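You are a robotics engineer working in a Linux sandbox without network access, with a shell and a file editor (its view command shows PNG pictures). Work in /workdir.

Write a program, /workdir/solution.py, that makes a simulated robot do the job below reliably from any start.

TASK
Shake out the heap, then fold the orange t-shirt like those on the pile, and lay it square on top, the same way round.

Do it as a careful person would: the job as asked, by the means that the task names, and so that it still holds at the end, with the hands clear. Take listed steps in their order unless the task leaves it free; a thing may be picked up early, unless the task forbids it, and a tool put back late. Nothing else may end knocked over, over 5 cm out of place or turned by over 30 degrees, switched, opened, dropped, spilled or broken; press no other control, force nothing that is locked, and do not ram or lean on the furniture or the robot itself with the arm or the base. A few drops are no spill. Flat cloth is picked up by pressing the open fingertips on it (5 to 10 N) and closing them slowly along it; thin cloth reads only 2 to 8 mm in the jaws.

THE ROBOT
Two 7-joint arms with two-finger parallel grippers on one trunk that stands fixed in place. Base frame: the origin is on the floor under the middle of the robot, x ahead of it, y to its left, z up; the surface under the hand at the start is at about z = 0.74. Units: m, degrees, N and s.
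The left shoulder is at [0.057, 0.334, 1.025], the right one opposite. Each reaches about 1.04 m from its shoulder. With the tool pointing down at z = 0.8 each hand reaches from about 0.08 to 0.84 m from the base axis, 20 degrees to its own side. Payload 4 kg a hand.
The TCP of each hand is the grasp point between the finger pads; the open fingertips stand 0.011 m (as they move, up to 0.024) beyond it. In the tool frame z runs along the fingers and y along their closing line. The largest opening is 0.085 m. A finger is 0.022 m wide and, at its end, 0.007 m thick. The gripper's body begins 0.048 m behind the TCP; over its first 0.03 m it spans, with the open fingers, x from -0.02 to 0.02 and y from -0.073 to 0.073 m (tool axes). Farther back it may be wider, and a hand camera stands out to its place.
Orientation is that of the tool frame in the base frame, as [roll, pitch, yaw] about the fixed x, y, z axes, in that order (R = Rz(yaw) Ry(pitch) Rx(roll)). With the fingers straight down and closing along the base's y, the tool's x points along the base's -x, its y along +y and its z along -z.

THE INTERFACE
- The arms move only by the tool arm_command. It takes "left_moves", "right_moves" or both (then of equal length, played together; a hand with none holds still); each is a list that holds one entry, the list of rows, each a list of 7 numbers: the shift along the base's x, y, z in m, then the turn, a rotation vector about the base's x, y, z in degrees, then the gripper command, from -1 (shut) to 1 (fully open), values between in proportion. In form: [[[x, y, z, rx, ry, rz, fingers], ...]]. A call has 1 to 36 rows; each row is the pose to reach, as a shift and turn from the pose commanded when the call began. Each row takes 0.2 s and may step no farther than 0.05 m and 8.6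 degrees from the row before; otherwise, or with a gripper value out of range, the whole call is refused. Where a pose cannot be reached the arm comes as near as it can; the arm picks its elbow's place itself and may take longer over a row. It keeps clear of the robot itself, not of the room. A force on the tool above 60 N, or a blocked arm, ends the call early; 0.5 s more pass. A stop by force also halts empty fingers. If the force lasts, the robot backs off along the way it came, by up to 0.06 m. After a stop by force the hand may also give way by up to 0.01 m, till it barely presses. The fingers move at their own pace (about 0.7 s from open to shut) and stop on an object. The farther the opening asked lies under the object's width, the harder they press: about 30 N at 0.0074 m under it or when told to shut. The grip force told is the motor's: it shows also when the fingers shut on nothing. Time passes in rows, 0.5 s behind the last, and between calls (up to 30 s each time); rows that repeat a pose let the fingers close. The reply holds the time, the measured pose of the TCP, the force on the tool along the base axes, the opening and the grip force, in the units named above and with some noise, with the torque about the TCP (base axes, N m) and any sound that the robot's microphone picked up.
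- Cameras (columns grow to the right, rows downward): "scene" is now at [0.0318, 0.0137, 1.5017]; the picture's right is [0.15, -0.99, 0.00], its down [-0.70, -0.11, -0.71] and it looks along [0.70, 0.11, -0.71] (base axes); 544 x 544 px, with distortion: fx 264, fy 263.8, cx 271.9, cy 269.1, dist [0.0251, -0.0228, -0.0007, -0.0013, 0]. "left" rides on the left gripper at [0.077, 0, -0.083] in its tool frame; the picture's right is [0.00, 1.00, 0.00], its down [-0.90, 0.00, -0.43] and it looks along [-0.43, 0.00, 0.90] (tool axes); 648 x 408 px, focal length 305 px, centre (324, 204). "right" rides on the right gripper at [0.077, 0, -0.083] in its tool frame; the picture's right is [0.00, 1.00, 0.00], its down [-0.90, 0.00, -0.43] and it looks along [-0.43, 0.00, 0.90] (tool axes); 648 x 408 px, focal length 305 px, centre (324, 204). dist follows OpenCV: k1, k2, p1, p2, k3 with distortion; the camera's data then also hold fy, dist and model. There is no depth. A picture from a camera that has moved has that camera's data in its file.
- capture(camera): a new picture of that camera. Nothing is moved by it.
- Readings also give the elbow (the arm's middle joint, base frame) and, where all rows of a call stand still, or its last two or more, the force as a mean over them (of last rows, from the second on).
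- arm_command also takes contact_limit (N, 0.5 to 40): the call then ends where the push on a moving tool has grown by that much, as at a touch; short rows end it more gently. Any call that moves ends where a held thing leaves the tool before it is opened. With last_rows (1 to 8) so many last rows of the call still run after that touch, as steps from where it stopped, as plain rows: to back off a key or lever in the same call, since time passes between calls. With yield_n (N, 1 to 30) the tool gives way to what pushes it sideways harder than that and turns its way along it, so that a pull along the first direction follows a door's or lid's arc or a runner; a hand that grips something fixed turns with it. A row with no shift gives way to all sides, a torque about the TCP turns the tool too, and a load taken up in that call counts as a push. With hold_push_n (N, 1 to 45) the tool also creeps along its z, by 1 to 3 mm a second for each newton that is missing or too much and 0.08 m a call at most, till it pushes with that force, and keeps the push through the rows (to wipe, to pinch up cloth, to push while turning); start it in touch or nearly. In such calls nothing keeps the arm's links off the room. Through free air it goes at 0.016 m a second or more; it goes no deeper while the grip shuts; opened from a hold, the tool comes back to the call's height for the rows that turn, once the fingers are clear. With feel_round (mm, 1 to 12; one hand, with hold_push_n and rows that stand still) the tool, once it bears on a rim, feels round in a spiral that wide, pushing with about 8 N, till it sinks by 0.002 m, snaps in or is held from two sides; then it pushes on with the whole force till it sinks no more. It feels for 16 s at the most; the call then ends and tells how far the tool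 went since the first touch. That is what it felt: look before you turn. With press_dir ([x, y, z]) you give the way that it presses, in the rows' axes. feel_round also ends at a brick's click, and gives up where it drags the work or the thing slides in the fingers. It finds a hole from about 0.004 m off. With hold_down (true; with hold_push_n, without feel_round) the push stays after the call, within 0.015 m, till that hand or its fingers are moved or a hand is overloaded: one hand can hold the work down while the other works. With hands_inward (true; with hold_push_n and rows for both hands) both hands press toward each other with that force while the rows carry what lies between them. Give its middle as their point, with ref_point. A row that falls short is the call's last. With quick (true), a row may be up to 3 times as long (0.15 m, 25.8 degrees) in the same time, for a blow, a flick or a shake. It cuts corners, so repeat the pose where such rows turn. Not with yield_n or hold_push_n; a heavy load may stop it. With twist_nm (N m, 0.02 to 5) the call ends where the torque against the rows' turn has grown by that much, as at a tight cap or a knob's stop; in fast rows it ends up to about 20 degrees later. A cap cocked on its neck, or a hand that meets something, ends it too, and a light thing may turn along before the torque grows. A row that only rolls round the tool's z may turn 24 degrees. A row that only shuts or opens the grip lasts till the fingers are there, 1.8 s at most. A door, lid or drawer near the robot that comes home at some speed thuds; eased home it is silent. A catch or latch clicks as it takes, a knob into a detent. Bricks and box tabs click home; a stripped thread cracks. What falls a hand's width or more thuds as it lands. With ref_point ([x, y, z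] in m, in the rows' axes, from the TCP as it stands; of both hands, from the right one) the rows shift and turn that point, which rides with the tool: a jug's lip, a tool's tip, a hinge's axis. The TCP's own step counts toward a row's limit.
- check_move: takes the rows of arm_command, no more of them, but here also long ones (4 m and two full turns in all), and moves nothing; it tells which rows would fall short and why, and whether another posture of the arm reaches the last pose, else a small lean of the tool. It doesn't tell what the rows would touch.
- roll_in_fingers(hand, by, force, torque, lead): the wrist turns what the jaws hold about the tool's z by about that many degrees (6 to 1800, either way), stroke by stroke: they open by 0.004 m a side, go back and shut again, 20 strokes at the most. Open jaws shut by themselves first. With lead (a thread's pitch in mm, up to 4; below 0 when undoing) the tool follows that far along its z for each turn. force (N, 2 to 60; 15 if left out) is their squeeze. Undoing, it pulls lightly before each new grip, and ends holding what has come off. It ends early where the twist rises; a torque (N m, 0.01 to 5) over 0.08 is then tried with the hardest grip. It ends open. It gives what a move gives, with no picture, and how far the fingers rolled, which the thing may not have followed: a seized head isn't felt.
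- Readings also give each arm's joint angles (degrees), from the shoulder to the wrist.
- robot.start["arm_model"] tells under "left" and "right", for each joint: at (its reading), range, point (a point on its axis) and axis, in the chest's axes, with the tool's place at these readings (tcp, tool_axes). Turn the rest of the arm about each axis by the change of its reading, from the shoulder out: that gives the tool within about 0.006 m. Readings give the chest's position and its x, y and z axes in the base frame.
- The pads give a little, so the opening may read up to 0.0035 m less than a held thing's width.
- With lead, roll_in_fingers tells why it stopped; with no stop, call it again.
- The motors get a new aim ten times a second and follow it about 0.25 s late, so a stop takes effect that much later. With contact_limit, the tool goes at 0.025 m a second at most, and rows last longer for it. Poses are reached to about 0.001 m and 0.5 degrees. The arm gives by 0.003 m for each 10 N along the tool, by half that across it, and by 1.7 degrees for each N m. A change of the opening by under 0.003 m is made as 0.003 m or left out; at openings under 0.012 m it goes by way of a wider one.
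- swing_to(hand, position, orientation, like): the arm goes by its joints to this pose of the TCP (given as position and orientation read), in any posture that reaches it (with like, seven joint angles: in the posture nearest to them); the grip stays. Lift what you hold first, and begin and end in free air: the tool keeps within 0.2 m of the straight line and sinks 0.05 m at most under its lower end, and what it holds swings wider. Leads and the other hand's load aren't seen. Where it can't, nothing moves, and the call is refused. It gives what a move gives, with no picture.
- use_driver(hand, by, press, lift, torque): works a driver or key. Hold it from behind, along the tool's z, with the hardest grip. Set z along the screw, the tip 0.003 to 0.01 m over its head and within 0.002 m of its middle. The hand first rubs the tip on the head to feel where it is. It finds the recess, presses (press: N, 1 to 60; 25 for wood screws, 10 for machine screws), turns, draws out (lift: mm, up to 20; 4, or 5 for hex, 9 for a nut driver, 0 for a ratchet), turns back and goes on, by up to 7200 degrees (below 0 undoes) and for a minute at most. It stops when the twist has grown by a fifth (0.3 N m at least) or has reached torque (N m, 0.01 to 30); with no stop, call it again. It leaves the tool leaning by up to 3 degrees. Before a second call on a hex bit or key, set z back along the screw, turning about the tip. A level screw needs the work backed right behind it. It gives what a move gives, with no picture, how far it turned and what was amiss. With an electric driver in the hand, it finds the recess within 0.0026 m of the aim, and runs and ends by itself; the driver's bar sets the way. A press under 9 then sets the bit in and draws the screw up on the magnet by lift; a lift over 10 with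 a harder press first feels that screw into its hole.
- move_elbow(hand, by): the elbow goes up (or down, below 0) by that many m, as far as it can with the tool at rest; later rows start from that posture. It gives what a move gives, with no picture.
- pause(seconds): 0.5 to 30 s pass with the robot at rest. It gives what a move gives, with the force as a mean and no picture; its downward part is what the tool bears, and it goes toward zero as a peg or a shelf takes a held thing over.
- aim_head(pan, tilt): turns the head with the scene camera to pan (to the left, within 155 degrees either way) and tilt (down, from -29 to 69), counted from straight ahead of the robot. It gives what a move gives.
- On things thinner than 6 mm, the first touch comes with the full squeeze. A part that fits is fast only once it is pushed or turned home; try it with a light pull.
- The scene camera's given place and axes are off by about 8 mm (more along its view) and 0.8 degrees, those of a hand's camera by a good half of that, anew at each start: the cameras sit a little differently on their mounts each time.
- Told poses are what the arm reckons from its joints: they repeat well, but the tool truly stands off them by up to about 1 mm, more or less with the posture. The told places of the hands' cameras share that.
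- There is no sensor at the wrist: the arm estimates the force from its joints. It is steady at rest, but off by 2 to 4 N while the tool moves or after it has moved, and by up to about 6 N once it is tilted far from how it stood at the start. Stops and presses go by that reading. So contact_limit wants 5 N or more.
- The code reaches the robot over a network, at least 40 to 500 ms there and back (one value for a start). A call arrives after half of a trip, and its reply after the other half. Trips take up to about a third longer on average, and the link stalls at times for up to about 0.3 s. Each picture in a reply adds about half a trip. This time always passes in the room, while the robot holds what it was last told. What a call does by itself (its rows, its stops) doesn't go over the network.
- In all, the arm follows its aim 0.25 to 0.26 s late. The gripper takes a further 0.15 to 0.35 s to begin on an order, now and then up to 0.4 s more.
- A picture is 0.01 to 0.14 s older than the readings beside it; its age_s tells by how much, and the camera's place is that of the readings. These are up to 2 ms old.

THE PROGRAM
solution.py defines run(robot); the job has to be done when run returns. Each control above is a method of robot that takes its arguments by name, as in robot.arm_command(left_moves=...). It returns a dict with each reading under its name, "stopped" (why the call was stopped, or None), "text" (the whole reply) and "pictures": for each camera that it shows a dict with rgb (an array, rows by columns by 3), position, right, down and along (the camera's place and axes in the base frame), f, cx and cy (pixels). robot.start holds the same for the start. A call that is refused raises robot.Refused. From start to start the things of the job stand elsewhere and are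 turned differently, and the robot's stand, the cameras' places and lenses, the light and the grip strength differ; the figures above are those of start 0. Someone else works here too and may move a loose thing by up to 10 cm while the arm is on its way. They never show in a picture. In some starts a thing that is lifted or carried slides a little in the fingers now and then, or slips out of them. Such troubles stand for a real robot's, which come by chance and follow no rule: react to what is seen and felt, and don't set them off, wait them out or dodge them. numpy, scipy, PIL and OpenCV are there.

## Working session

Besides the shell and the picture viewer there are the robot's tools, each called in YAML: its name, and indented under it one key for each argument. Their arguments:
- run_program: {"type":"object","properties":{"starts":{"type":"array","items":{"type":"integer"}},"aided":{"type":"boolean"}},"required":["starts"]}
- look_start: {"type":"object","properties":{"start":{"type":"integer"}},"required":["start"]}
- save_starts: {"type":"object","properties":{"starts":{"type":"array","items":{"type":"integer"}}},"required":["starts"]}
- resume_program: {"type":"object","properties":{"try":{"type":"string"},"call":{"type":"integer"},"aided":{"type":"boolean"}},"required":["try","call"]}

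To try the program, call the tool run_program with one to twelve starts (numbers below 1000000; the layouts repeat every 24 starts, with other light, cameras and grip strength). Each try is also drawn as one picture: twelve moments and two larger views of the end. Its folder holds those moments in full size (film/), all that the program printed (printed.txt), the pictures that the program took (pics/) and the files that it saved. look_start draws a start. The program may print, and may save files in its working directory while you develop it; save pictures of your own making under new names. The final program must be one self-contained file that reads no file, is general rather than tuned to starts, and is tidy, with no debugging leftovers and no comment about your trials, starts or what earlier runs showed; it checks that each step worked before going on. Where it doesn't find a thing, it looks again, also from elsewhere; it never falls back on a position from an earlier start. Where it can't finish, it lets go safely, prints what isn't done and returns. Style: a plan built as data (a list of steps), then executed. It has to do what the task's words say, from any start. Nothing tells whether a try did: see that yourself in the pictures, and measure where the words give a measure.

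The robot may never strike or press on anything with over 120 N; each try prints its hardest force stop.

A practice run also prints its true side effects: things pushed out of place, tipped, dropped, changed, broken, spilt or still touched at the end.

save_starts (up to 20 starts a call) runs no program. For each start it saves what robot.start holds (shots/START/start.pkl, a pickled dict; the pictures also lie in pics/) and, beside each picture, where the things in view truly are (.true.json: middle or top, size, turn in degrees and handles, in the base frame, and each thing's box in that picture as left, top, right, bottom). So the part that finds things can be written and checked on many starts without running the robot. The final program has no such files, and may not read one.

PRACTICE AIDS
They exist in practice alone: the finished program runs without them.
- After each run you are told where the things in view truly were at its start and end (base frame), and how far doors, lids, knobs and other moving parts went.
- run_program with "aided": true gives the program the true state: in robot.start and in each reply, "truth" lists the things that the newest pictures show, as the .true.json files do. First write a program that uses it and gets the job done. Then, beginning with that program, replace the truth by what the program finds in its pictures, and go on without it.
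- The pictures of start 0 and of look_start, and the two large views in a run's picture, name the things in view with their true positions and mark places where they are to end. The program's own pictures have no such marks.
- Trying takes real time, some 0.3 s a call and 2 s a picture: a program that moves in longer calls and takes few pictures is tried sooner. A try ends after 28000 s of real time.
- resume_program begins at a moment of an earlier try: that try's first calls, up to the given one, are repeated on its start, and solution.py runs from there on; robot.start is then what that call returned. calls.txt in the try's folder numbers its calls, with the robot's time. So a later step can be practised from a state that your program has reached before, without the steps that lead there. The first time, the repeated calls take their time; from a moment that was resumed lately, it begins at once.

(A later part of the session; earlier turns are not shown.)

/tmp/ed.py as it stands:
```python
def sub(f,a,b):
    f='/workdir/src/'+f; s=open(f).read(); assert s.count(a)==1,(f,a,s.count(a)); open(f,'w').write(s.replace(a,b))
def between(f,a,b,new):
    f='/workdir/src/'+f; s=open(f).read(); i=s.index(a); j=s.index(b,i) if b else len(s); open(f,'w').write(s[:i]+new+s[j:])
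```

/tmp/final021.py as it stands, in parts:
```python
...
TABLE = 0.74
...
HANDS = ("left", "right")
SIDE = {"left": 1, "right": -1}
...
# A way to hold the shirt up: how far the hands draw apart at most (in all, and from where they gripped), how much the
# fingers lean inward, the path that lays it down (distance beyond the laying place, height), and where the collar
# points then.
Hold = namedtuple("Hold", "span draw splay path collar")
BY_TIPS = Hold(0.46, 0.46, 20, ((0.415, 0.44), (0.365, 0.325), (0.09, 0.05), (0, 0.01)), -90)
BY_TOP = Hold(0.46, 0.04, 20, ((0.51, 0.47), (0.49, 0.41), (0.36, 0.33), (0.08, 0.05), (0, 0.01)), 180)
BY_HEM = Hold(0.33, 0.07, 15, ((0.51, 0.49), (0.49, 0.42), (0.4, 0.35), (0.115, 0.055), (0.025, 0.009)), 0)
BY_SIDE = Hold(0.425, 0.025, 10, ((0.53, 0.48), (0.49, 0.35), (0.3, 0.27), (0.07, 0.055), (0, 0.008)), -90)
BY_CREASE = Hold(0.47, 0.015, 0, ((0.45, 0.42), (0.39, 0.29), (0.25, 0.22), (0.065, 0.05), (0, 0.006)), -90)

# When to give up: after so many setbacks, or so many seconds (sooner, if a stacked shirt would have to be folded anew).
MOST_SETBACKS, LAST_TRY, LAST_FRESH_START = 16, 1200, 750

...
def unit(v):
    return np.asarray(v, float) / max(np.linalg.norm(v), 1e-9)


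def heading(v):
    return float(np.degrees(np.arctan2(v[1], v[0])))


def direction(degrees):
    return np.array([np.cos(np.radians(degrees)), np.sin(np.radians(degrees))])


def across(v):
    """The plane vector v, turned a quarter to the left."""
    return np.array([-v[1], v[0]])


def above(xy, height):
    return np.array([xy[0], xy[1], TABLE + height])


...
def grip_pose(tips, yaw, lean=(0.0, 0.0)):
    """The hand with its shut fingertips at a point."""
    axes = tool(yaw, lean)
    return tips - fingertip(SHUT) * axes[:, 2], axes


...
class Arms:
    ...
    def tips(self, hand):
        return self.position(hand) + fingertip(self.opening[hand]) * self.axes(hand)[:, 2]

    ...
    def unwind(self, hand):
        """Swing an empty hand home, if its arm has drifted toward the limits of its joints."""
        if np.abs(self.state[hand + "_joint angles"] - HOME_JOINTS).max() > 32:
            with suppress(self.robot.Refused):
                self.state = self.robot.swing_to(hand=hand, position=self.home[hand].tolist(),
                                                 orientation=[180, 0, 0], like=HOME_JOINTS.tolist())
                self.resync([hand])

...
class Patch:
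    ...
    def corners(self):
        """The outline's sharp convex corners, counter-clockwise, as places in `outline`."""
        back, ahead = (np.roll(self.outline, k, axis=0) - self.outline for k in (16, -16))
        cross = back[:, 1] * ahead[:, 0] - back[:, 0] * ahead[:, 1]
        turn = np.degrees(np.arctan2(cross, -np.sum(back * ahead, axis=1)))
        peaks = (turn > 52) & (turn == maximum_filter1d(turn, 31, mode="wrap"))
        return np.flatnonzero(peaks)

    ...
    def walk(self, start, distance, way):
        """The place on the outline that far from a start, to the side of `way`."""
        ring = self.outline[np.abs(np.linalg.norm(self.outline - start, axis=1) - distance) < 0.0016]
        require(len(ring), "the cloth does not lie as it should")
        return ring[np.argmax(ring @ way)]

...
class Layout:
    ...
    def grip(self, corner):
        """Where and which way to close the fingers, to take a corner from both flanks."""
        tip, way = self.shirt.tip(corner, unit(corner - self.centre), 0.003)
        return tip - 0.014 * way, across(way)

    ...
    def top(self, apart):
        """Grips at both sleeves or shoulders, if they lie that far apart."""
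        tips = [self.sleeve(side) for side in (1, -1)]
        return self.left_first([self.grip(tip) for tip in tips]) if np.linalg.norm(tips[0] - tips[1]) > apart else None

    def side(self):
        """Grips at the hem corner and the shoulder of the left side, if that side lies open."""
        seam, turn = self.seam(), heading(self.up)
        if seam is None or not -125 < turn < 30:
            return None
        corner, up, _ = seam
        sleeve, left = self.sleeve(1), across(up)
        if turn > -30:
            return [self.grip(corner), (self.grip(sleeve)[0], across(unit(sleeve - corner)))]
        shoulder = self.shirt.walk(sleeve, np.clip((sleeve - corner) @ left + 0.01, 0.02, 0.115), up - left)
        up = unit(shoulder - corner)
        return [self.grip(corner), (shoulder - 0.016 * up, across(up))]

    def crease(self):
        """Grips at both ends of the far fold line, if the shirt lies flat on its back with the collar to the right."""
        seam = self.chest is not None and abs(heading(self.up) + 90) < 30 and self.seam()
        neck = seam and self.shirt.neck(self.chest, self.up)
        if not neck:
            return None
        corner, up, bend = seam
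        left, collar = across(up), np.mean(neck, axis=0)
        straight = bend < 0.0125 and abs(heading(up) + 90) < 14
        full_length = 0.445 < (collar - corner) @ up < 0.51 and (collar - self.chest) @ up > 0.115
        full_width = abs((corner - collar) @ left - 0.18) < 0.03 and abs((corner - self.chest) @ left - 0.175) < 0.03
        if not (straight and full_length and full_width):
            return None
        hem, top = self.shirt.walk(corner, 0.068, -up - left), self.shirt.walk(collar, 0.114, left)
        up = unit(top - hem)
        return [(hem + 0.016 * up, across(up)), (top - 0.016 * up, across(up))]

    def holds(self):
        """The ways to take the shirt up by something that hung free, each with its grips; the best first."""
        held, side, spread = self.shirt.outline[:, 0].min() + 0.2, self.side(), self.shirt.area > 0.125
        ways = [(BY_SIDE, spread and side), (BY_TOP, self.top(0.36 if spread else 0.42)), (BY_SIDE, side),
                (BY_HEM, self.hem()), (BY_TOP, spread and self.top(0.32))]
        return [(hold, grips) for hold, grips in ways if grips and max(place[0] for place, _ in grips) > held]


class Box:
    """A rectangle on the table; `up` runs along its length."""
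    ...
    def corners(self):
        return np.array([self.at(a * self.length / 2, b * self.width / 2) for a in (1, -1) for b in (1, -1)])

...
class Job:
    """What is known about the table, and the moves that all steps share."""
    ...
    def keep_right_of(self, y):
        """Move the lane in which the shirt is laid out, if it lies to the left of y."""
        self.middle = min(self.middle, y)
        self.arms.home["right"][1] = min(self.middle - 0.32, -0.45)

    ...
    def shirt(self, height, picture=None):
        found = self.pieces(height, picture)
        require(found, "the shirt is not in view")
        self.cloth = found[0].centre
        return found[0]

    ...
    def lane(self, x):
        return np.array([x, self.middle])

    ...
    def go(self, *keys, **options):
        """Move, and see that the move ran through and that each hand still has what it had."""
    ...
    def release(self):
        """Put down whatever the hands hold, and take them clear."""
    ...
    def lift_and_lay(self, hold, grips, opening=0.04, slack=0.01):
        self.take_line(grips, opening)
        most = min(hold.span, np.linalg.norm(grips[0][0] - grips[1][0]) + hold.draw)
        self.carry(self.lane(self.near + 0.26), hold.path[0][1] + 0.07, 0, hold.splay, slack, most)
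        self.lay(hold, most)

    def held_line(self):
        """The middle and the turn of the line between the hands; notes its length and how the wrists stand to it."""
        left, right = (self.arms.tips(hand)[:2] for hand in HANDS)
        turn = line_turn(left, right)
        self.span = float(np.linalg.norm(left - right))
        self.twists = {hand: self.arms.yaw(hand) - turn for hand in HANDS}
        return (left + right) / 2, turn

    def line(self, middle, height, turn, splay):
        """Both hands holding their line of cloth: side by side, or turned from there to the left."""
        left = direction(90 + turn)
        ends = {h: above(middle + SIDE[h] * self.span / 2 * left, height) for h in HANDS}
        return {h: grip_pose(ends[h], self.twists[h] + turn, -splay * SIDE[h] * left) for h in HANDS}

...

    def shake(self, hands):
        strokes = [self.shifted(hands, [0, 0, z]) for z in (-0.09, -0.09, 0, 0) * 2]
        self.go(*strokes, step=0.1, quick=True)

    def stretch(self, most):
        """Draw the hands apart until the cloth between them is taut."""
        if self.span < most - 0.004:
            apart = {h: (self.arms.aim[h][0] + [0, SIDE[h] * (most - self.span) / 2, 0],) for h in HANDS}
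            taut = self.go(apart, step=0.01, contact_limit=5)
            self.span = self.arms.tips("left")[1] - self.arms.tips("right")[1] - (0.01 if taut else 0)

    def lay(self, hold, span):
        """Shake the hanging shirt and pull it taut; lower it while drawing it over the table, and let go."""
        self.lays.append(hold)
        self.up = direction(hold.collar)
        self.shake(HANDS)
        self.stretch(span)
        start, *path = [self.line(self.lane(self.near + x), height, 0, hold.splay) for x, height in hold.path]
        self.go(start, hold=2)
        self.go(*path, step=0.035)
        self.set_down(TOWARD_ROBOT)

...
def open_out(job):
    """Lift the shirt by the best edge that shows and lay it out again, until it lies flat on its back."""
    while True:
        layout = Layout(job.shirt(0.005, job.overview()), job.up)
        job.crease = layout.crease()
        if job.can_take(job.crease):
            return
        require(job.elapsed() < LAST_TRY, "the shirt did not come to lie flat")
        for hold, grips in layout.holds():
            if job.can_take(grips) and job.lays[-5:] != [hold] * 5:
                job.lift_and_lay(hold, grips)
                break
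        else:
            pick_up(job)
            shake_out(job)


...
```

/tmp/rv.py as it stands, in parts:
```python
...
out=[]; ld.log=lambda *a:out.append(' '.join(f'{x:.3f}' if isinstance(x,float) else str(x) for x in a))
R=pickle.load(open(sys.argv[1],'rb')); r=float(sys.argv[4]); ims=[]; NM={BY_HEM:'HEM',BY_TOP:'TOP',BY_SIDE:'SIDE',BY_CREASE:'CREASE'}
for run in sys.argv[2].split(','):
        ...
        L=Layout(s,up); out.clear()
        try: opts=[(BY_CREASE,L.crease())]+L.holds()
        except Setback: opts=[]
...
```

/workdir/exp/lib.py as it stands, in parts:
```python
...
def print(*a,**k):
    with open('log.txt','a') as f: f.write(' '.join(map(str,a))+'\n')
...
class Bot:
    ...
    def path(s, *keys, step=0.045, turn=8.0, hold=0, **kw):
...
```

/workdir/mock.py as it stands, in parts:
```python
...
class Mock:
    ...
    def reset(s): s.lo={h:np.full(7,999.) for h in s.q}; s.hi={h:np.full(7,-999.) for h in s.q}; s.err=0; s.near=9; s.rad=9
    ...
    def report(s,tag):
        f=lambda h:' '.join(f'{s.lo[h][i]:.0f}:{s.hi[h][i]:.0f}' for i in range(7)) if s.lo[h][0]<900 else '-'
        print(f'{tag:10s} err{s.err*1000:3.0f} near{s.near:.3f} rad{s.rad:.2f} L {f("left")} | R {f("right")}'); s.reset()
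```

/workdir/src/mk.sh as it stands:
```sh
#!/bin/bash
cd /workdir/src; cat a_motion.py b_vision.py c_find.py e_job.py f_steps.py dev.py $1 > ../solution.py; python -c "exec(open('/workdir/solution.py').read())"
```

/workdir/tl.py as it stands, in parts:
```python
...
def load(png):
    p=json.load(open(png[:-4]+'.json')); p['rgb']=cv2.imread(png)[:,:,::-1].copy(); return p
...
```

View /workdir/view/a.png

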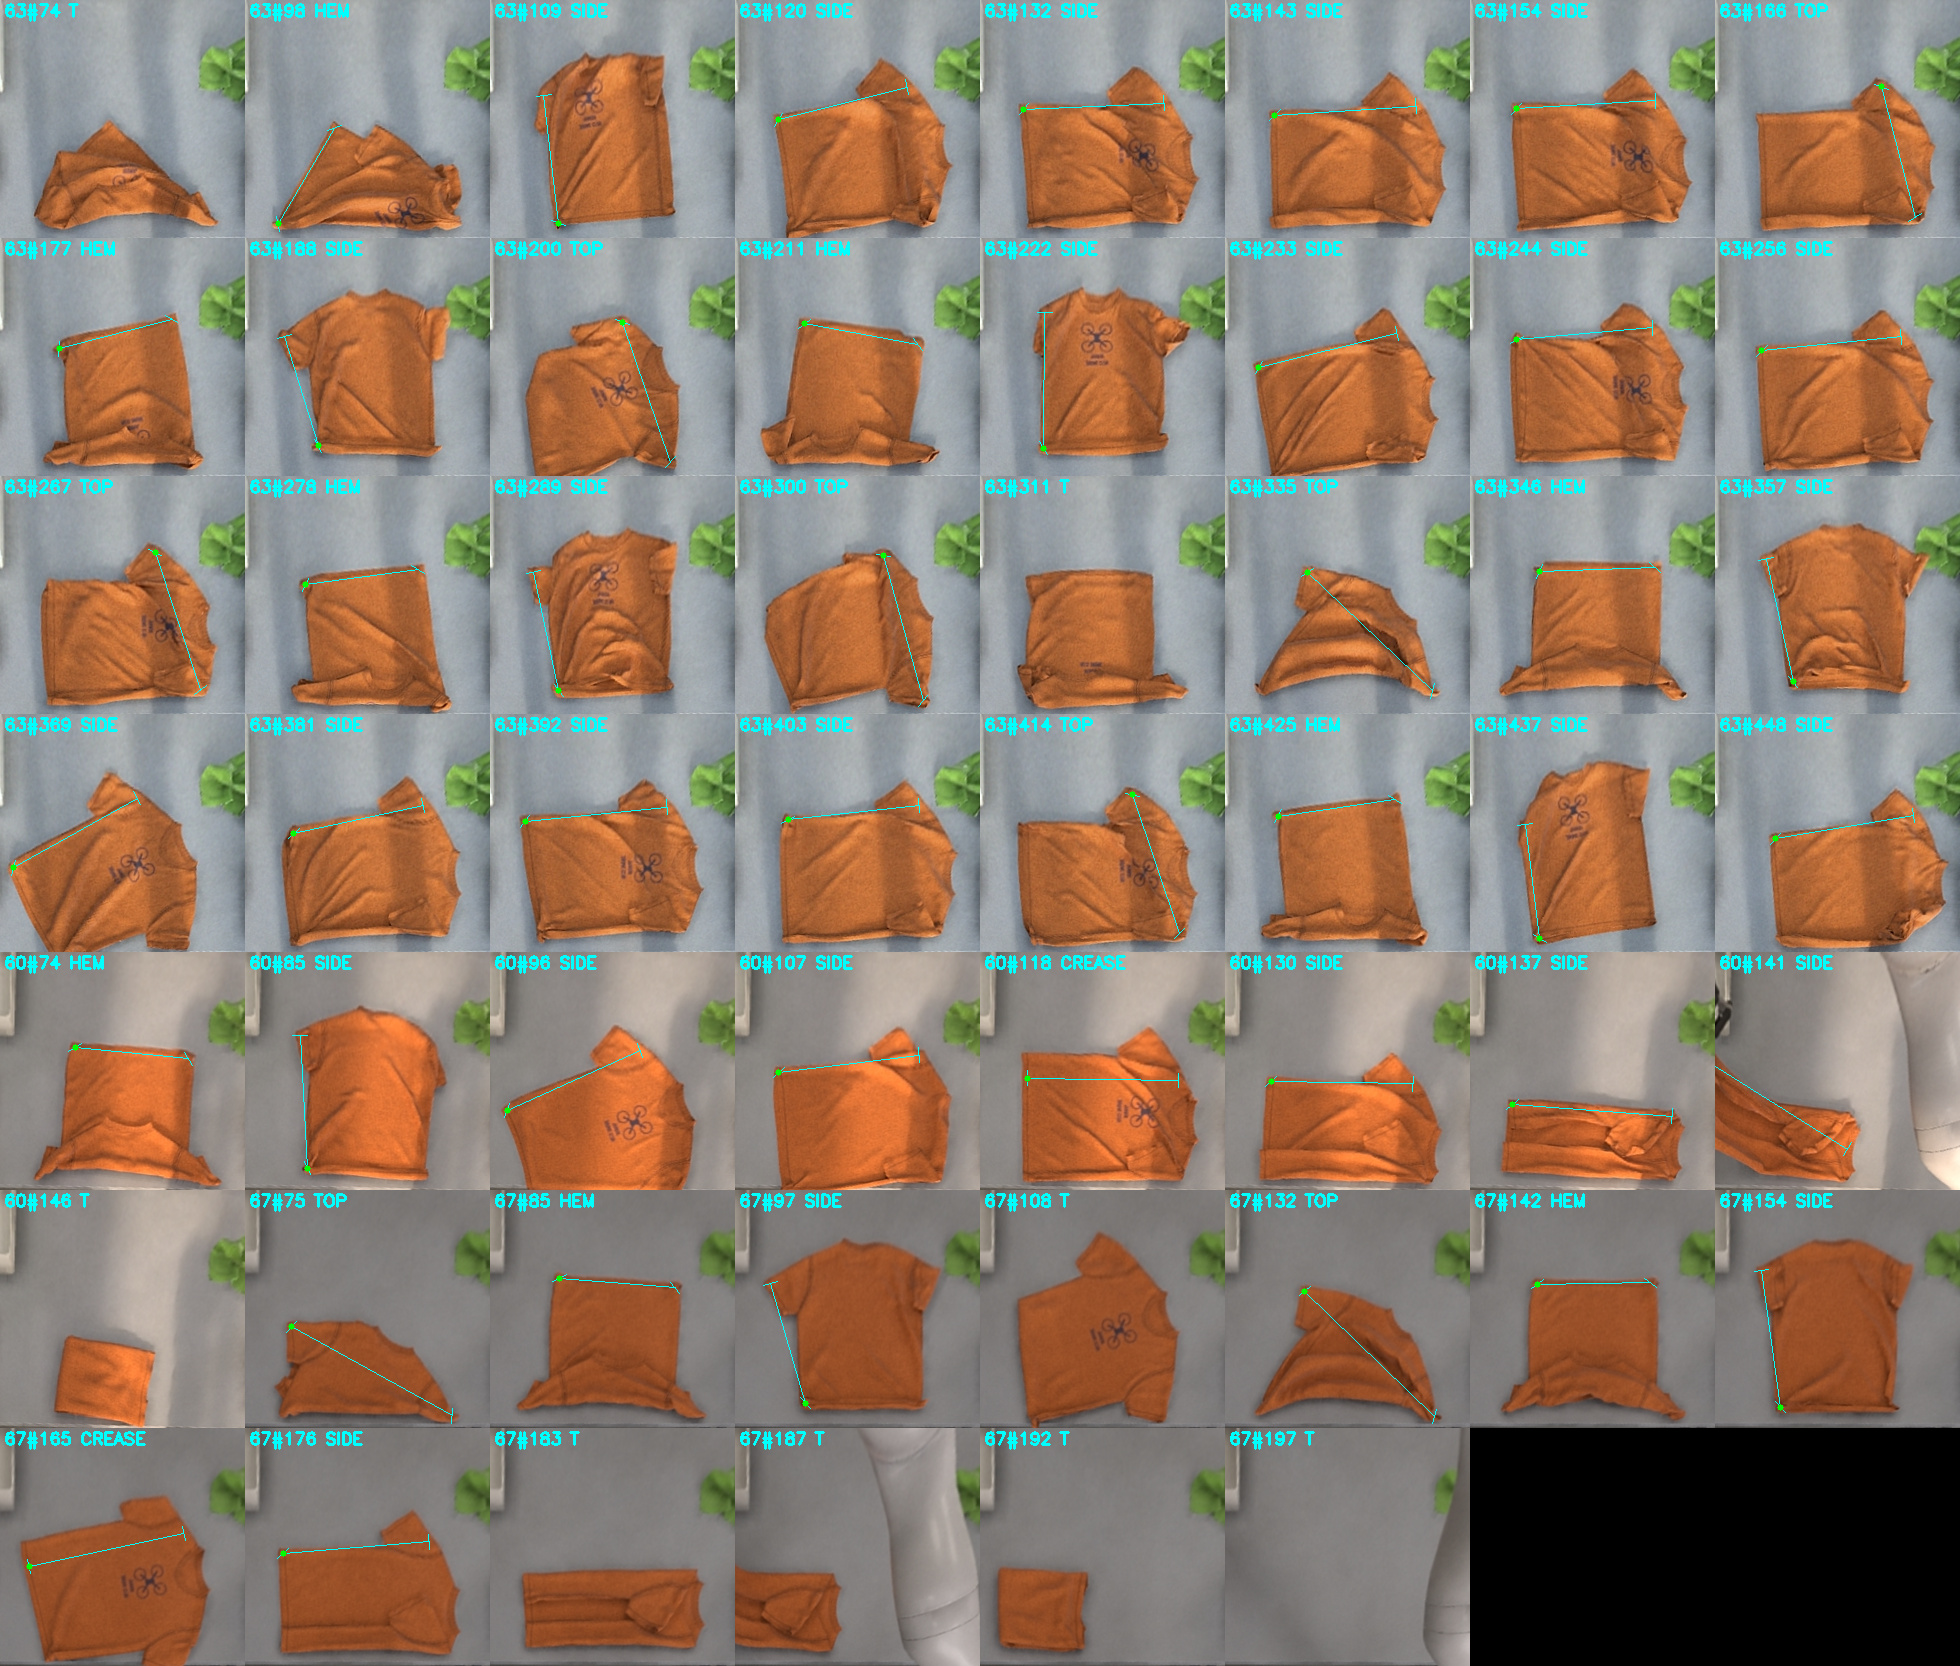

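```bash
cd /workdir; cat > /tmp/e22.py <<'EOF'
exec(open('/tmp/ed.py').read())
sub('a_motion.py','''# fingers lean inward, the path that lays it down (distance beyond the laying place, height), and where the collar
# points then.
Hold = namedtuple("Hold", "span draw splay path collar")''','''# fingers lean inward, the path that lays it down (distance beyond the laying place, height), where the collar points
# then, and how far the right hand has to lead for the shirt to hang square.
Hold = namedtuple("Hold", "span draw splay path collar lead", defaults=[0.0])''')
sub('a_motion.py','''BY_SIDE = Hold(0.425, 0.025, 10, ((0.53, 0.48), (0.49, 0.35), (0.3, 0.27), (0.07, 0.055), (0, 0.008)), -90)
''','''BY_SLEEVE = Hold(0.425, 0.025, 10, ((0.53, 0.48), (0.49, 0.35), (0.3, 0.27), (0.07, 0.055), (0, 0.008)), -90)
BY_SIDE = Hold(0.425, 0.025, 10, ((0.53, 0.48), (0.39, 0.36), (0.21, 0.235), (0.06, 0.055), (0, 0.008)), -90)
''')
sub('a_motion.py','16, 1200, 750','16, 480, 300')
between('c_find.py','    def side(self):','    def crease(self','''    def side(self):
        """The hold and the grips at the left hem corner and that side's sleeve or shoulder, if the side lies open."""
        seam, turn = self.seam(), heading(self.up)
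        if seam is None or not -125 < turn < 30:
            return BY_SIDE, None
        corner, up, _ = seam
        sleeve, left = self.sleeve(1), across(up)
        if turn > -30:
            grips = [self.grip(corner), (self.grip(sleeve)[0], across(unit(sleeve - corner)))]
            return BY_SLEEVE._replace(lead=np.clip(0.44 - np.linalg.norm(grips[0][0] - grips[1][0]), 0.03, 0.09)), grips
        shoulder = self.shirt.walk(sleeve, np.clip((sleeve - corner) @ left + 0.01, 0.02, 0.115), up - left)
        up = unit(shoulder - corner)
        return BY_SIDE, [self.grip(corner), (shoulder - 0.016 * up, across(up))]

''')
sub('c_find.py','''    def crease(self):
        """Grips at both ends of the far fold line, if the shirt lies flat on its back with the collar to the right."""
''','''    def crease(self, pleats):
        """Grips at both ends of the far fold line, if the shirt lies flat on its back with the collar to the right.

        `pleats` is how much of the far half's width may be missing.
        """
''')
sub('c_find.py','''        full_width = abs((corner - collar) @ left - 0.18) < 0.03 and abs((corner - self.chest) @ left - 0.175) < 0.03
''','''        full_width = all(-pleats < (corner - middle) @ left - 0.178 < 0.03 for middle in (collar, self.chest))
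''')
sub('c_find.py','''        held, side, spread = self.shirt.outline[:, 0].min() + 0.2, self.side(), self.shirt.area > 0.125
        ways = [(BY_SIDE, spread and side), (BY_TOP, self.top(0.36 if spread else 0.42)), (BY_SIDE, side),
''','''        held, (by_side, side), spread = self.shirt.outline[:, 0].min() + 0.2, self.side(), self.shirt.area > 0.125
        ways = [(by_side, spread and side), (BY_TOP, self.top(0.36 if spread else 0.42)), (by_side, side),
''')
sub('f_steps.py','''        job.crease = layout.crease()
''','''        job.crease = layout.crease(np.clip(0.008 * len(job.lays), 0.032, 0.065))
''')
sub('e_job.py','''0, hold.splay, slack, most)
''','''0, hold.splay, slack, most, hold.lead)
''')
between('e_job.py','    def line(self, middle','    def shake(self','''    def line(self, middle, height, turn, splay, slope=0.0):
        """Both hands holding their line of cloth: side by side or turned to the left, the right one `slope` higher."""
        left = direction(90 + turn)
        half = np.sqrt(self.span ** 2 - slope ** 2) / 2 * left
        ends = {"left": above(middle + half, height), "right": above(middle - half, height + slope)}
        return {h: grip_pose(ends[h], self.twists[h] + turn, -splay * SIDE[h] * left) for h in HANDS}

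    def carry(self, end, height, turn, splay, slack=0.0, most=1.0, slope=0.0):
        """Lift the line of cloth and take it to another place and turn."""
        start, turned = self.held_line()
        self.span = min(self.span - slack, most)
        low = self.arms.tips("left")[2] - TABLE
        self.go(*[self.line(start + part * (end - start), low + rise * (height - low), turned + part * (turn - turned),
                            splay, part * slope)
                  for rise, part in ((0.15, 0.03), (0.35, 0.15), (0.55, 0.35), (0.75, 0.55), (0.9, 0.8), (1, 1))])

''')
sub('e_job.py','''self.span = self.arms.tips("left")[1] - self.arms.tips("right")[1] - (0.01 if taut else 0)''','''self.span = np.linalg.norm(self.arms.tips("left") - self.arms.tips("right")) - (0.01 if taut else 0)''')
sub('e_job.py','''        """Shake the hanging shirt and pull it taut; lower it while drawing it over the table, and let go."""
''','''        """Shake the hanging shirt and pull it taut; lower it while drawing it over the table, and let go."""
        def at(x, height):
            behind, below = unit([max(hold.path[1][0] - x, 0), height]) * [0.8, 1] * hold.lead
            turn = -np.degrees(np.arcsin(behind / self.span))
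            return self.line(self.lane(self.near + x + behind / 2), height, turn, hold.splay, below)

''')
sub('e_job.py','''        start, *path = [self.line(self.lane(self.near + x), height, 0, hold.splay) for x, height in hold.path]
''','''        start, *path = [at(*place) for place in hold.path]
''')
EOF
cat /tmp/ed.py; python /tmp/e22.py && python src/final.py; diff /tmp/final021.py solution.py; cat /tmp/v11.py; cat mrun.py | head -60
```

```text
def sub(f,a,b):
    f='/workdir/src/'+f; s=open(f).read(); assert s.count(a)==1,(f,a,s.count(a)); open(f,'w').write(s.replace(a,b))
def between(f,a,b,new):
    f='/workdir/src/'+f; s=open(f).read(); i=s.index(a); j=s.index(b,i) if b else len(s); open(f,'w').write(s[:i]+new+s[j:])
1137 lines
39,41c39,41
< # fingers lean inward, the path that lays it down (distance beyond the laying place, height), and where the collar
< # points then.
< Hold = namedtuple("Hold", "span draw splay path collar")
---
> # fingers lean inward, the path that lays it down (distance beyond the laying place, height), where the collar points
> # then, and how far the right hand has to lead for the shirt to hang square.
> Hold = namedtuple("Hold", "span draw splay path collar lead", defaults=[0.0])
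45c45,46
< BY_SIDE = Hold(0.425, 0.025, 10, ((0.53, 0.48), (0.49, 0.35), (0.3, 0.27), (0.07, 0.055), (0, 0.008)), -90)
---
> BY_SLEEVE = Hold(0.425, 0.025, 10, ((0.53, 0.48), (0.49, 0.35), (0.3, 0.27), (0.07, 0.055), (0, 0.008)), -90)
> BY_SIDE = Hold(0.425, 0.025, 10, ((0.53, 0.48), (0.39, 0.36), (0.21, 0.235), (0.06, 0.055), (0, 0.008)), -90)
49c50
< MOST_SETBACKS, LAST_TRY, LAST_FRESH_START = 16, 1200, 750
---
> MOST_SETBACKS, LAST_TRY, LAST_FRESH_START = 16, 480, 300
552c553
<         """Grips at the hem corner and the shoulder of the left side, if that side lies open."""
---
>         """The hold and the grips at the left hem corner and that side's sleeve or shoulder, if the side lies open."""
555c556
<             return None
---
>             return BY_SIDE, None
559c560,561
<             return [self.grip(corner), (self.grip(sleeve)[0], across(unit(sleeve - corner)))]
---
>             grips = [self.grip(corner), (self.grip(sleeve)[0], across(unit(sleeve - corner)))]
>             return BY_SLEEVE._replace(lead=np.clip(0.44 - np.linalg.norm(grips[0][0] - grips[1][0]), 0.03, 0.09)), grips
562c564,567
<         return [self.grip(corner), (shoulder - 0.016 * up, across(up))]
---
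>         return BY_SIDE, [self.grip(corner), (shoulder - 0.016 * up, across(up))]
> 
>     def crease(self, pleats):
>         """Grips at both ends of the far fold line, if the shirt lies flat on its back with the collar to the right.
564,565c569,570
<     def crease(self):
<         """Grips at both ends of the far fold line, if the shirt lies flat on its back with the collar to the right."""
---
>         `pleats` is how much of the far half's width may be missing.
>         """
574c579
<         full_width = abs((corner - collar) @ left - 0.18) < 0.03 and abs((corner - self.chest) @ left - 0.175) < 0.03
---
>         full_width = all(-pleats < (corner - middle) @ left - 0.178 < 0.03 for middle in (collar, self.chest))
583,584c588,589
<         held, side, spread = self.shirt.outline[:, 0].min() + 0.2, self.side(), self.shirt.area > 0.125
<         ways = [(BY_SIDE, spread and side), (BY_TOP, self.top(0.36 if spread else 0.42)), (BY_SIDE, side),
---
>         held, (by_side, side), spread = self.shirt.outline[:, 0].min() + 0.2, self.side(), self.shirt.area > 0.125
>         ways = [(by_side, spread and side), (BY_TOP, self.top(0.36 if spread else 0.42)), (by_side, side),
818c823
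<         self.carry(self.lane(self.near + 0.26), hold.path[0][1] + 0.07, 0, hold.splay, slack, most)
---
>         self.carry(self.lane(self.near + 0.26), hold.path[0][1] + 0.07, 0, hold.splay, slack, most, hold.lead)
829,830c834,835
<     def line(self, middle, height, turn, splay):
<         """Both hands holding their line of cloth: side by side, or turned from there to the left."""
---
>     def line(self, middle, height, turn, splay, slope=0.0):
>         """Both hands holding their line of cloth: side by side or turned to the left, the right one `slope` higher."""
832c837,838
<         ends = {h: above(middle + SIDE[h] * self.span / 2 * left, height) for h in HANDS}
---
>         half = np.sqrt(self.span ** 2 - slope ** 2) / 2 * left
>         ends = {"left": above(middle + half, height), "right": above(middle - half, height + slope)}
835c841
<     def carry(self, end, height, turn, splay, slack=0.0, most=1.0):
---
>     def carry(self, end, height, turn, splay, slack=0.0, most=1.0, slope=0.0):
840,844c846,848
<         keys = []
<         for rise, part in ((0.15, 0.03), (0.35, 0.15), (0.55, 0.35), (0.75, 0.55), (0.9, 0.8), (1, 1)):
<             middle = start + part * (end - start)
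<             keys.append(self.line(middle, low + rise * (height - low), turned + part * (turn - turned), splay))
<         self.go(*keys)
---
>         self.go(*[self.line(start + part * (end - start), low + rise * (height - low), turned + part * (turn - turned),
>                             splay, part * slope)
>                   for rise, part in ((0.15, 0.03), (0.35, 0.15), (0.55, 0.35), (0.75, 0.55), (0.9, 0.8), (1, 1))])
855c859
<             self.span = self.arms.tips("left")[1] - self.arms.tips("right")[1] - (0.01 if taut else 0)
---
>             self.span = np.linalg.norm(self.arms.tips("left") - self.arms.tips("right")) - (0.01 if taut else 0)
858a863,867
>         def at(x, height):
>             behind, below = unit([max(hold.path[1][0] - x, 0), height]) * [0.8, 1] * hold.lead
>             turn = -np.degrees(np.arcsin(behind / self.span))
>             return self.line(self.lane(self.near + x + behind / 2), height, turn, hold.splay, below)
> 
863c872
<         start, *path = [self.line(self.lane(self.near + x), height, 0, hold.splay) for x, height in hold.path]
---
>         start, *path = [at(*place) for place in hold.path]
987c996
<         job.crease = layout.crease()
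---
>         job.crease = layout.crease(np.clip(0.008 * len(job.lays), 0.032, 0.065))
exec(open('/workdir/mrun.py').read().split('def sim')[0])
for s in (0,2,5,8,16,21):
    _,f,px,py,yaw=pickle.load(open('/workdir/layouts.pkl','rb'))[s]
    r=Mock(); job=Job(r); job.picture=lambda c:dict(S['pictures']['scene'],camera='scene'); job.others=[]
    note_pile(job,Box([px,py],direction(yaw),0.205,0.235)); job.front=f; n=job.near=max(f+0.055,0.27); m=job.middle=job.pile_edge-0.325
    for h in HANDS: job.arms.unwind(h)
    job.arms.home['right'][1]=min(m-.32,-.45); r.reset(); P=lambda x,y:np.array([n+x,m+y]); d=direction
    take_from_pile(job); r.report(f'{s} pile'); job.release(); r.reset()
    for name,hold,g in (('sideH',BY_SIDE,[(P(0.03,.15),d(45)),(P(0.43,.2),d(97))]),('crease',BY_CREASE,[(P(.27,.21),d(0)),(P(.29,-.23),d(0))])):
        try: job.lift_and_lay(hold,g); r.report(f'{s} {name}')
        except Setback as e: print(s,name,'SETBACK',e); job.release(); r.reset()
import sys,pickle; sys.path.insert(0,'/workdir')
from mock import *
import os; os.chdir('/tmp')
exec(open('/workdir/solution.py').read())
V=len(sys.argv)>2
def log(*a):
    if V: print('     ',*a)
note=snap=truth=budget=lambda *a:None
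def patch(poly,mark=None,clip=0):
    p=dict(S['pictures']['scene'],camera='scene'); sh=top_view(p); sh.seen[:]=True; sh.rgb[:]=120
    px=lambda P:np.int32(np.round((sh.origin[:2]-P)/sh.cell))[:,::-1]
    cv2.fillPoly(sh.rgb,[px(poly)],(200,80,20)); sh.rgb[sh.places[...,0]<clip]=120
    if mark is not None: cv2.circle(sh.rgb,px(mark[None])[0].tolist(),12,(40,30,30),-1)
    return patches(sh)[0]
def placed(a,b,A,B,pat=PATTERN):
    "pattern with its points a,b on the line A,B (middles together)"
    a,b,A,B=map(np.array,(a,b,A,B)); t=np.radians(heading(B-A)-heading(b-a)); R=np.array([[np.cos(t),-np.sin(t)],[np.sin(t),np.cos(t)]])
    f=lambda P:(P-(a+b)/2)@R.T+(A+B)/2
    return f(pat),f(PRINT)
def sim(s):
    _,f,px,py,yaw=pickle.load(open('/workdir/layouts.pkl','rb'))[s]
    r=Mock(); job=Job(r); job.picture=lambda c:dict(S['pictures']['scene'],camera='scene'); job.others=[]
    note_pile(job,Box([px,py],direction(yaw),0.205,0.235)); job.front=f; n=job.near=max(f+0.04,0.27); m=job.middle=job.pile_edge-0.325
    global find_pile; find_pile=lambda *a:None
    for h in HANDS: job.arms.unwind(h)
    L,R=[n-.01,m+.2],[n-.01,m-.2]
    fp=placed([-.22,-.18],[.22,0.0],L,R); first=patch(fp[0],None,n-.01); first2=patch(*fp,n-.01)
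    hem=placed([-.22,.18],[-.22,-.18],L,R); side=placed([-.22,-.18],[.125,-.285],L,R)
    op=job.pinch
    def pinch(p): op(p); r.report(f'{s} pinch'); V and print('    ',{h:(np.round(job.arms.tips(h),2),round(job.arms.yaw(h)),np.round(job.arms.axes(h)[:,2],2)) for h in HANDS})
    job.pinch=pinch; osd=job.set_down
    def sd(*a): osd(*a); r.report(f'{s} down')
    job.set_down=sd; r.reset()
    for seq in ([first,patch(*hem)],[first2,patch(hem[0]),patch(side[0]),patch(*side)]):
        job.up=direction(-90); job.hold=BY_TIPS; it=iter(seq); job.shirt=lambda *a:next(it); open_out(job); print('S3'); fold_first_side(job)
    P=PATTERN[:,::-1]*[1,-1]+[n+.106-.015,m]
    print('S4'); job.shirt=lambda *a:patch(P,None,n-.015); fold_second_side(job)
    strip=np.array([n-0.015,m+.225])+np.array([[0,0],[0.21,0],[0.21,0.44],[0.17,0.455],[0.04,0.455],[0,0.44]])*[1,-1]
    print('S5'); seq=iter([patch(strip),patch(strip+[0,0.22])]); job.shirt=lambda *a:next(seq); fold_in_half(job)
    print('S6'); pk=strip+[0,0.22]; pk[:2,1]-=0.21; job.shirt=lambda *a:patch(pk); stack(job)
for s in eval(sys.argv[1]):
    try: sim(s)
    except Setback as e: print(s,'SETBACK',e)
```

```bash
cd /workdir; cat > /tmp/v12.py <<'EOF'
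exec(open('/workdir/mrun.py').read().split('def sim')[0])
LL=pickle.load(open('/workdir/layouts.pkl','rb'))
for s in (0,2,3,5,8,15,16,21):
    _,f,px,py,yaw=LL[s]
    r=Mock(); job=Job(r); job.picture=lambda c:dict(S['pictures']['scene'],camera='scene'); job.others=[]
    job.pile=Box([px,py],direction(yaw),0.205,0.235); job.pile_edge=job.pile.corners()[:,1].min(); job.keep_right_of(job.pile_edge-0.345); job.front=f; n=job.near=max(f+0.055,0.27); m=job.middle
    for h in HANDS: job.arms.unwind(h)
    r.reset(); P=lambda x,y:np.array([n+x,m+y]); d=direction; job.cloth=P(.2,0)
    for name,hold,g in (('sleeve',BY_SLEEVE._replace(lead=0.09),[(P(0.03,.15),d(45)),(P(0.36,.25),d(97))]),('sleeve0',BY_SLEEVE,[(P(0.03,.15),d(45)),(P(0.36,.25),d(97))]),('side',BY_SIDE,[(P(.33,.21),d(-45)),(P(.35,-.2),d(0))])):
        osd=Job.set_down
        job.set_down=lambda *a:(print('   end',[np.round(job.arms.tips(h)-above(P(0,0),0),3) for h in HANDS],[round(job.arms.yaw(h)) for h in HANDS]),osd(job,*a))
        try: job.lift_and_lay(hold,g); r.report(f'{s} {name}')
        except Setback as e: print(s,name,'SETBACK',e); job.release(); r.reset()
EOF
time python /tmp/v12.py
sed -i "s/NM={BY_HEM:'HEM',BY_TOP:'TOP',BY_SIDE:'SIDE',BY_CREASE:'CREASE'}/NM_={BY_HEM:'HEM',BY_TOP:'TOP',BY_SIDE:'SIDE',BY_SLEEVE:'SLV',BY_CREASE:'CREASE'}; NM=type('N',(),{'__getitem__':lambda s,h:NM_[h._replace(lead=0.0)]})()/; s/L.crease())/L.crease(np.clip(0.008*(len(lays)+1+lays.count(None)*0),0.032,0.065)))/" /tmp/rv.py; python /tmp/rv.py /tmp/R21.pkl 63,51 0,12 0.0027
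```

```text
   end [array([0.072, 0.181, 0.008]), array([-0.   , -0.181,  0.009])] [-163, -111]
0 sleeve   err  0 near0.026 rad0.30 L -55:15 31:73 -98:-49 34:116 30:76 48:107 -48:120 | R -62:30 13:76 -82:-30 34:140 3:58 13:100 -138:-16
   end [array([-0.   ,  0.185,  0.008]), array([-0.   , -0.185,  0.008])] [-152, -100]
0 sleeve0  err  0 near0.037 rad0.22 L -58:14 33:71 -101:-52 34:128 32:84 50:108 -50:120 | R -69:28 30:79 -99:-47 33:139 28:72 22:103 -155:-27
   end [array([-0.001,  0.212,  0.008]), array([-0.   , -0.212,  0.008])] [42, 87]
0 side     err  0 near0.258 rad0.29 L -57:10 27:72 -86:-35 34:132 28:53 16:95 -131:-25 | R -76:-19 31:75 -93:-59 33:139 27:72 37:107 -9:78
   end [array([0.072, 0.181, 0.008]), array([-0.   , -0.181,  0.009])] [-163, -111]
2 sleeve   err  0 near0.053 rad0.24 L -53:35 30:69 -91:-49 34:112 29:73 54:106 -55:111 | R -90:18 8:74 -73:-30 33:140 -6:45 17:100 -106:-2
   end [array([-0.001,  0.185,  0.008]), array([-0.   , -0.185,  0.008])] [-152, -100]
2 sleeve0  err  0 near0.062 rad0.17 L -56:35 30:64 -92:-49 34:119 29:78 52:107 -55:112 | R -98:16 19:76 -83:-41 34:139 11:53 23:102 -112:-8
   end [array([-0.001,  0.213,  0.008]), array([-0.001, -0.212,  0.008])] [42, 87]
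2 side     err  0 near0.258 rad0.21 L -55:36 23:72 -76:-30 35:121 20:43 19:93 -140:-18 | R -99:-33 37:80 -112:-74 34:137 43:77 74:111 -4:83
   end [array([0.072, 0.181, 0.008]), array([-0.   , -0.181,  0.009])] [-163, -112]
3 sleeve   err  0 near0.088 rad0.21 L -58:26 24:72 -103:-47 35:125 29:82 42:106 -60:116 | R -62:29 2:75 -68:-28 34:139 -15:48 21:100 -127:-13
   end [array([-0.   ,  0.185,  0.008]), array([-0.   , -0.185,  0.008])] [-152, -101]
3 sleeve0  err  0 near0.091 rad0.14 L -58:22 31:75 -113:-54 35:135 37:89 48:110 -65:115 | R -59:28 9:75 -77:-34 34:140 -3:51 22:101 -123:-18
   end [array([-0.001,  0.213,  0.008]), array([-0.001, -0.212,  0.008])] [42, 87]
3 side     err  0 near0.258 rad0.21 L -55:20 29:70 -105:-40 34:139 36:84 18:106 -175:-36 | R -79:-25 33:76 -113:-71 33:139 35:73 63:109 -14:76
   end [array([0.072, 0.181, 0.008]), array([-0.   , -0.181,  0.009])] [-163, -112]
5 sleeve   err  0 near0.080 rad0.23 L -59:20 21:75 -108:-46 34:130 29:83 38:109 -59:119 | R -57:33 3:75 -67:-28 34:140 -13:51 20:99 -142:-13
   end [array([-0.001,  0.185,  0.008]), array([-0.   , -0.185,  0.008])] [-152, -101]
5 sleeve0  err  0 near0.083 rad0.16 L -57:14 31:81 -119:-56 35:139 39:89 47:113 -66:118 | R -56:32 10:76 -75:-32 34:139 -2:54 21:100 -135:-18
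   end [array([-0.   ,  0.212,  0.008]), array([-0.001, -0.213,  0.008])] [42, 86]
5 side     err  0 near0.258 rad0.24 L -52:26 11:60 -64:-19 34:140 6:38 4:98 -121:-9 | R -70:-21 32:74 -112:-72 33:139 34:71 57:109 -16:72
   near 15 11 [0.38 0.05 0.84] [0.71 0.15 0.84] [0.38 0.05 1.15]
   end [array([0.072, 0.181, 0.008]), array([-0.   , -0.181,  0.009])] [-163, -111]
8 sleeve   err  0 near0.016 rad0.31 L -56:11 30:74 -100:-49 34:118 30:77 46:107 -47:122 | R -59:33 14:76 -83:-29 33:140 5:61 12:99 -146:-16
   end [array([-0.001,  0.185,  0.008]), array([-0.   , -0.185,  0.008])] [-152, -100]
8 sleeve0  err  0 near0.028 rad0.23 L -59:9 32:73 -104:-53 35:131 33:85 49:108 -49:122 | R -64:31 31:80 -102:-48 33:139 30:76 22:104 -165:-28
   end [array([-0.001,  0.213,  0.008]), array([-0.   , -0.213,  0.008])] [42, 87]
8 side     err  0 near0.258 rad0.31 L -57:4 27:72 -89:-36 34:134 29:57 16:97 -131:-26 | R -71:-16 31:75 -92:-60 32:140 28:73 34:107 -9:76
   end [array([0.072, 0.181, 0.008]), array([-0.   , -0.181,  0.009])] [-163, -112]
15 sleeve  err  0 near0.080 rad0.21 L -56:33 29:70 -97:-48 34:117 29:78 49:105 -59:112 | R -71:21 2:74 -69:-29 34:139 -14:45 21:99 -109:-6
   end [array([-0.001,  0.185,  0.008]), array([-0.   , -0.185,  0.008])] [-152, -100]
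15 sleeve0 err  0 near0.086 rad0.13 L -58:31 33:69 -105:-52 34:125 34:86 52:107 -62:112 | R -81:20 9:75 -77:-35 34:139 -3:49 21:101 -109:-10
   end [array([-0.001,  0.213,  0.008]), array([-0.001, -0.212,  0.008])] [42, 87]
15 side    err  0 near0.258 rad0.19 L -56:32 28:69 -97:-35 34:130 31:63 18:100 -161:-31 | R -95:-31 34:77 -113:-70 34:138 37:73 67:109 -6:80
   end [array([0.072, 0.181, 0.008]), array([-0.   , -0.181,  0.009])] [-163, -111]
16 sleeve  err  0 near0.029 rad0.27 L -50:39 29:70 -86:-49 35:107 26:72 45:106 -51:108 | R -93:12 11:74 -72:-33 31:134 -0:45 22:97 -101:4
   end [array([-0.001,  0.185,  0.008]), array([-0.   , -0.185,  0.008])] [-152, -100]
16 sleeve0 err  0 near0.039 rad0.21 L -51:40 26:62 -83:-46 35:114 26:70 45:105 -49:110 | R -99:11 24:76 -81:-46 33:132 17:54 31:102 -105:-1
   end [array([-0.001,  0.213,  0.008]), array([-0.   , -0.212,  0.008])] [33, 88]
16 side    err  0 near0.240 rad0.24 L -52:38 22:74 -66:-27 33:113 18:46 26:83 -126:-12 | R -101:-36 38:81 -107:-72 33:128 45:77 71:110 3:88
   near 17 11 [0.43 0.04 0.84] [0.76 0.13 0.84] [0.43 0.04 1.12]
   end [array([0.072, 0.181, 0.008]), array([-0.   , -0.181,  0.009])] [-163, -111]
21 sleeve  err  0 near-0.012 rad0.32 L -52:10 33:72 -94:-51 34:108 29:77 45:105 -41:122 | R -61:31 19:78 -86:-33 34:135 12:65 16:94 -143:-16
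   near 17 12 [0.43 0.04 0.84] [0.76 0.13 0.84] [0.43 0.04 1.12]
   end [array([-0.   ,  0.185,  0.008]), array([-0.   , -0.185,  0.008])] [-152, -100]
21 sleeve0 err  0 near-0.000 rad0.28 L -55:11 32:66 -93:-49 35:122 29:77 45:104 -40:122 | R -63:28 34:81 -104:-54 33:133 39:83 36:106 -161:-30
   end [array([-0.001,  0.212,  0.008]), array([-0.   , -0.212,  0.008])] [43, 88]
21 side    err  0 near0.251 rad0.34 L -54:14 27:74 -72:-34 34:125 22:42 20:86 -110:-16 | R -68:-11 31:80 -88:-59 34:132 28:66 41:98 -9:78
63#74 172s a0.074 up54 - T (retrail) [] 
63#98 227s a0.097 up-114 P HEM  ['HEM'] 
63#109 258s a0.142 up6 P SLV  ['SLV', 'SLV', 'TOP'] 
63#120 289s a0.155 up-78 - SIDE  ['SIDE', 'TOP', 'SIDE', 'HEM', 'TOP'] 
63#132 323s a0.153 up-84 P SIDE  ['SIDE', 'TOP', 'SIDE', 'HEM', 'TOP']    seam 0.005 0.475 0.123 0.121 0.136
63#143 353s a0.148 up-90 - SIDE  ['SIDE', 'TOP', 'SIDE', 'HEM', 'TOP'] 
63#154 384s a0.154 up-84 P CREASE  ['CREASE', 'SIDE', 'TOP', 'SIDE', 'HEM', 'TOP']    seam 0.006 0.476 0.140 0.129 0.136
63#166 417s a0.148 up-90 - SIDE  ['SIDE', 'TOP', 'SIDE', 'HEM', 'TOP'] 
63#177 450s a0.127 up-168 - HEM  ['HEM'] 
63#188 479s a0.149 up6 - SLV  ['SLV', 'TOP', 'SLV', 'TOP'] 
63#200 516s a0.142 up-66 P TOP  ['TOP', 'TOP'] 
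63#211 548s a0.134 up168 - HEM  ['HEM'] 
51#74 162s a0.129 up180 - HEM  ['HEM'] 
51#85 190s a0.161 up0 - SLV  ['SLV', 'TOP', 'SLV', 'TOP'] 
51#96 221s a0.151 up-72 P SIDE  ['SIDE', 'TOP', 'SIDE', 'TOP']    seam 0.019 0.362 0.206 0.169 0.149
51#108 254s a0.140 up-84 - TOP  ['TOP', 'TOP'] 
51#119 283s a0.138 up-174 - HEM  ['HEM'] 
51#130 312s a0.146 up0 - SLV  ['SLV', 'TOP', 'SLV', 'TOP'] 
51#141 344s a0.151 up-66 P TOP  ['TOP', 'TOP'] 
51#153 377s a0.139 up174 - T (retrail) [] 
51#177 428s a0.098 up-42 - TOP  ['TOP', 'SIDE'] 
51#189 459s a0.128 up180 - HEM  ['HEM'] 
51#200 487s a0.160 up0 P SLV  ['SLV', 'TOP', 'SLV', 'TOP'] 
51#212 523s a0.161 up-72 - SIDE  ['SIDE', 'TOP', 'SIDE', 'TOP'] 
real	0m6.243s
user	0m6.386s
sys	0m0.052s
```

```bash
cd /workdir; cat > /tmp/e23.py <<'EOF'
exec(open('/tmp/ed.py').read())
sub('e_job.py','splay, part * slope)','splay, part ** 2 * slope)')
EOF
python /tmp/e23.py; python src/final.py; python /tmp/v12.py | grep -E "sleeve" | cut -c1-50; cp solution.py /tmp/final022.py; cp -r src /tmp/src022
```

```text
1137 lines
0 sleeve   err  0 near0.026 rad0.30 L -55:15 31:73
0 sleeve0  err  0 near0.036 rad0.22 L -58:14 33:71
2 sleeve   err  0 near0.053 rad0.24 L -53:35 30:69
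2 sleeve0  err  0 near0.062 rad0.17 L -56:35 30:64
3 sleeve   err  0 near0.088 rad0.21 L -58:26 24:72
3 sleeve0  err  0 near0.091 rad0.14 L -58:22 32:75
5 sleeve   err  0 near0.080 rad0.23 L -59:20 21:75
5 sleeve0  err  0 near0.083 rad0.16 L -57:14 31:81
8 sleeve   err  0 near0.016 rad0.31 L -56:11 30:74
8 sleeve0  err  0 near0.028 rad0.23 L -59:9 33:73 
15 sleeve  err  0 near0.080 rad0.21 L -56:33 29:70
15 sleeve0 err  0 near0.085 rad0.13 L -58:31 33:69
16 sleeve  err  0 near0.029 rad0.27 L -50:39 29:70
16 sleeve0 err  0 near0.039 rad0.21 L -51:40 26:62
21 sleeve  err  0 near-0.012 rad0.32 L -52:10 33:7
21 sleeve0 err  0 near-0.000 rad0.28 L -55:11 32:6
```

```bash
cd /workdir; cat > /tmp/e23.py <<'EOF'
exec(open('/tmp/ed.py').read())
sub('e_job.py','splay, part ** 2 * slope)','splay, part * slope)')
EOF
python /tmp/e23.py; python src/final.py; cp solution.py /tmp/final022.py; rm -r /tmp/src022; cp -r src /tmp/src022
```

```text
1137 lines
```

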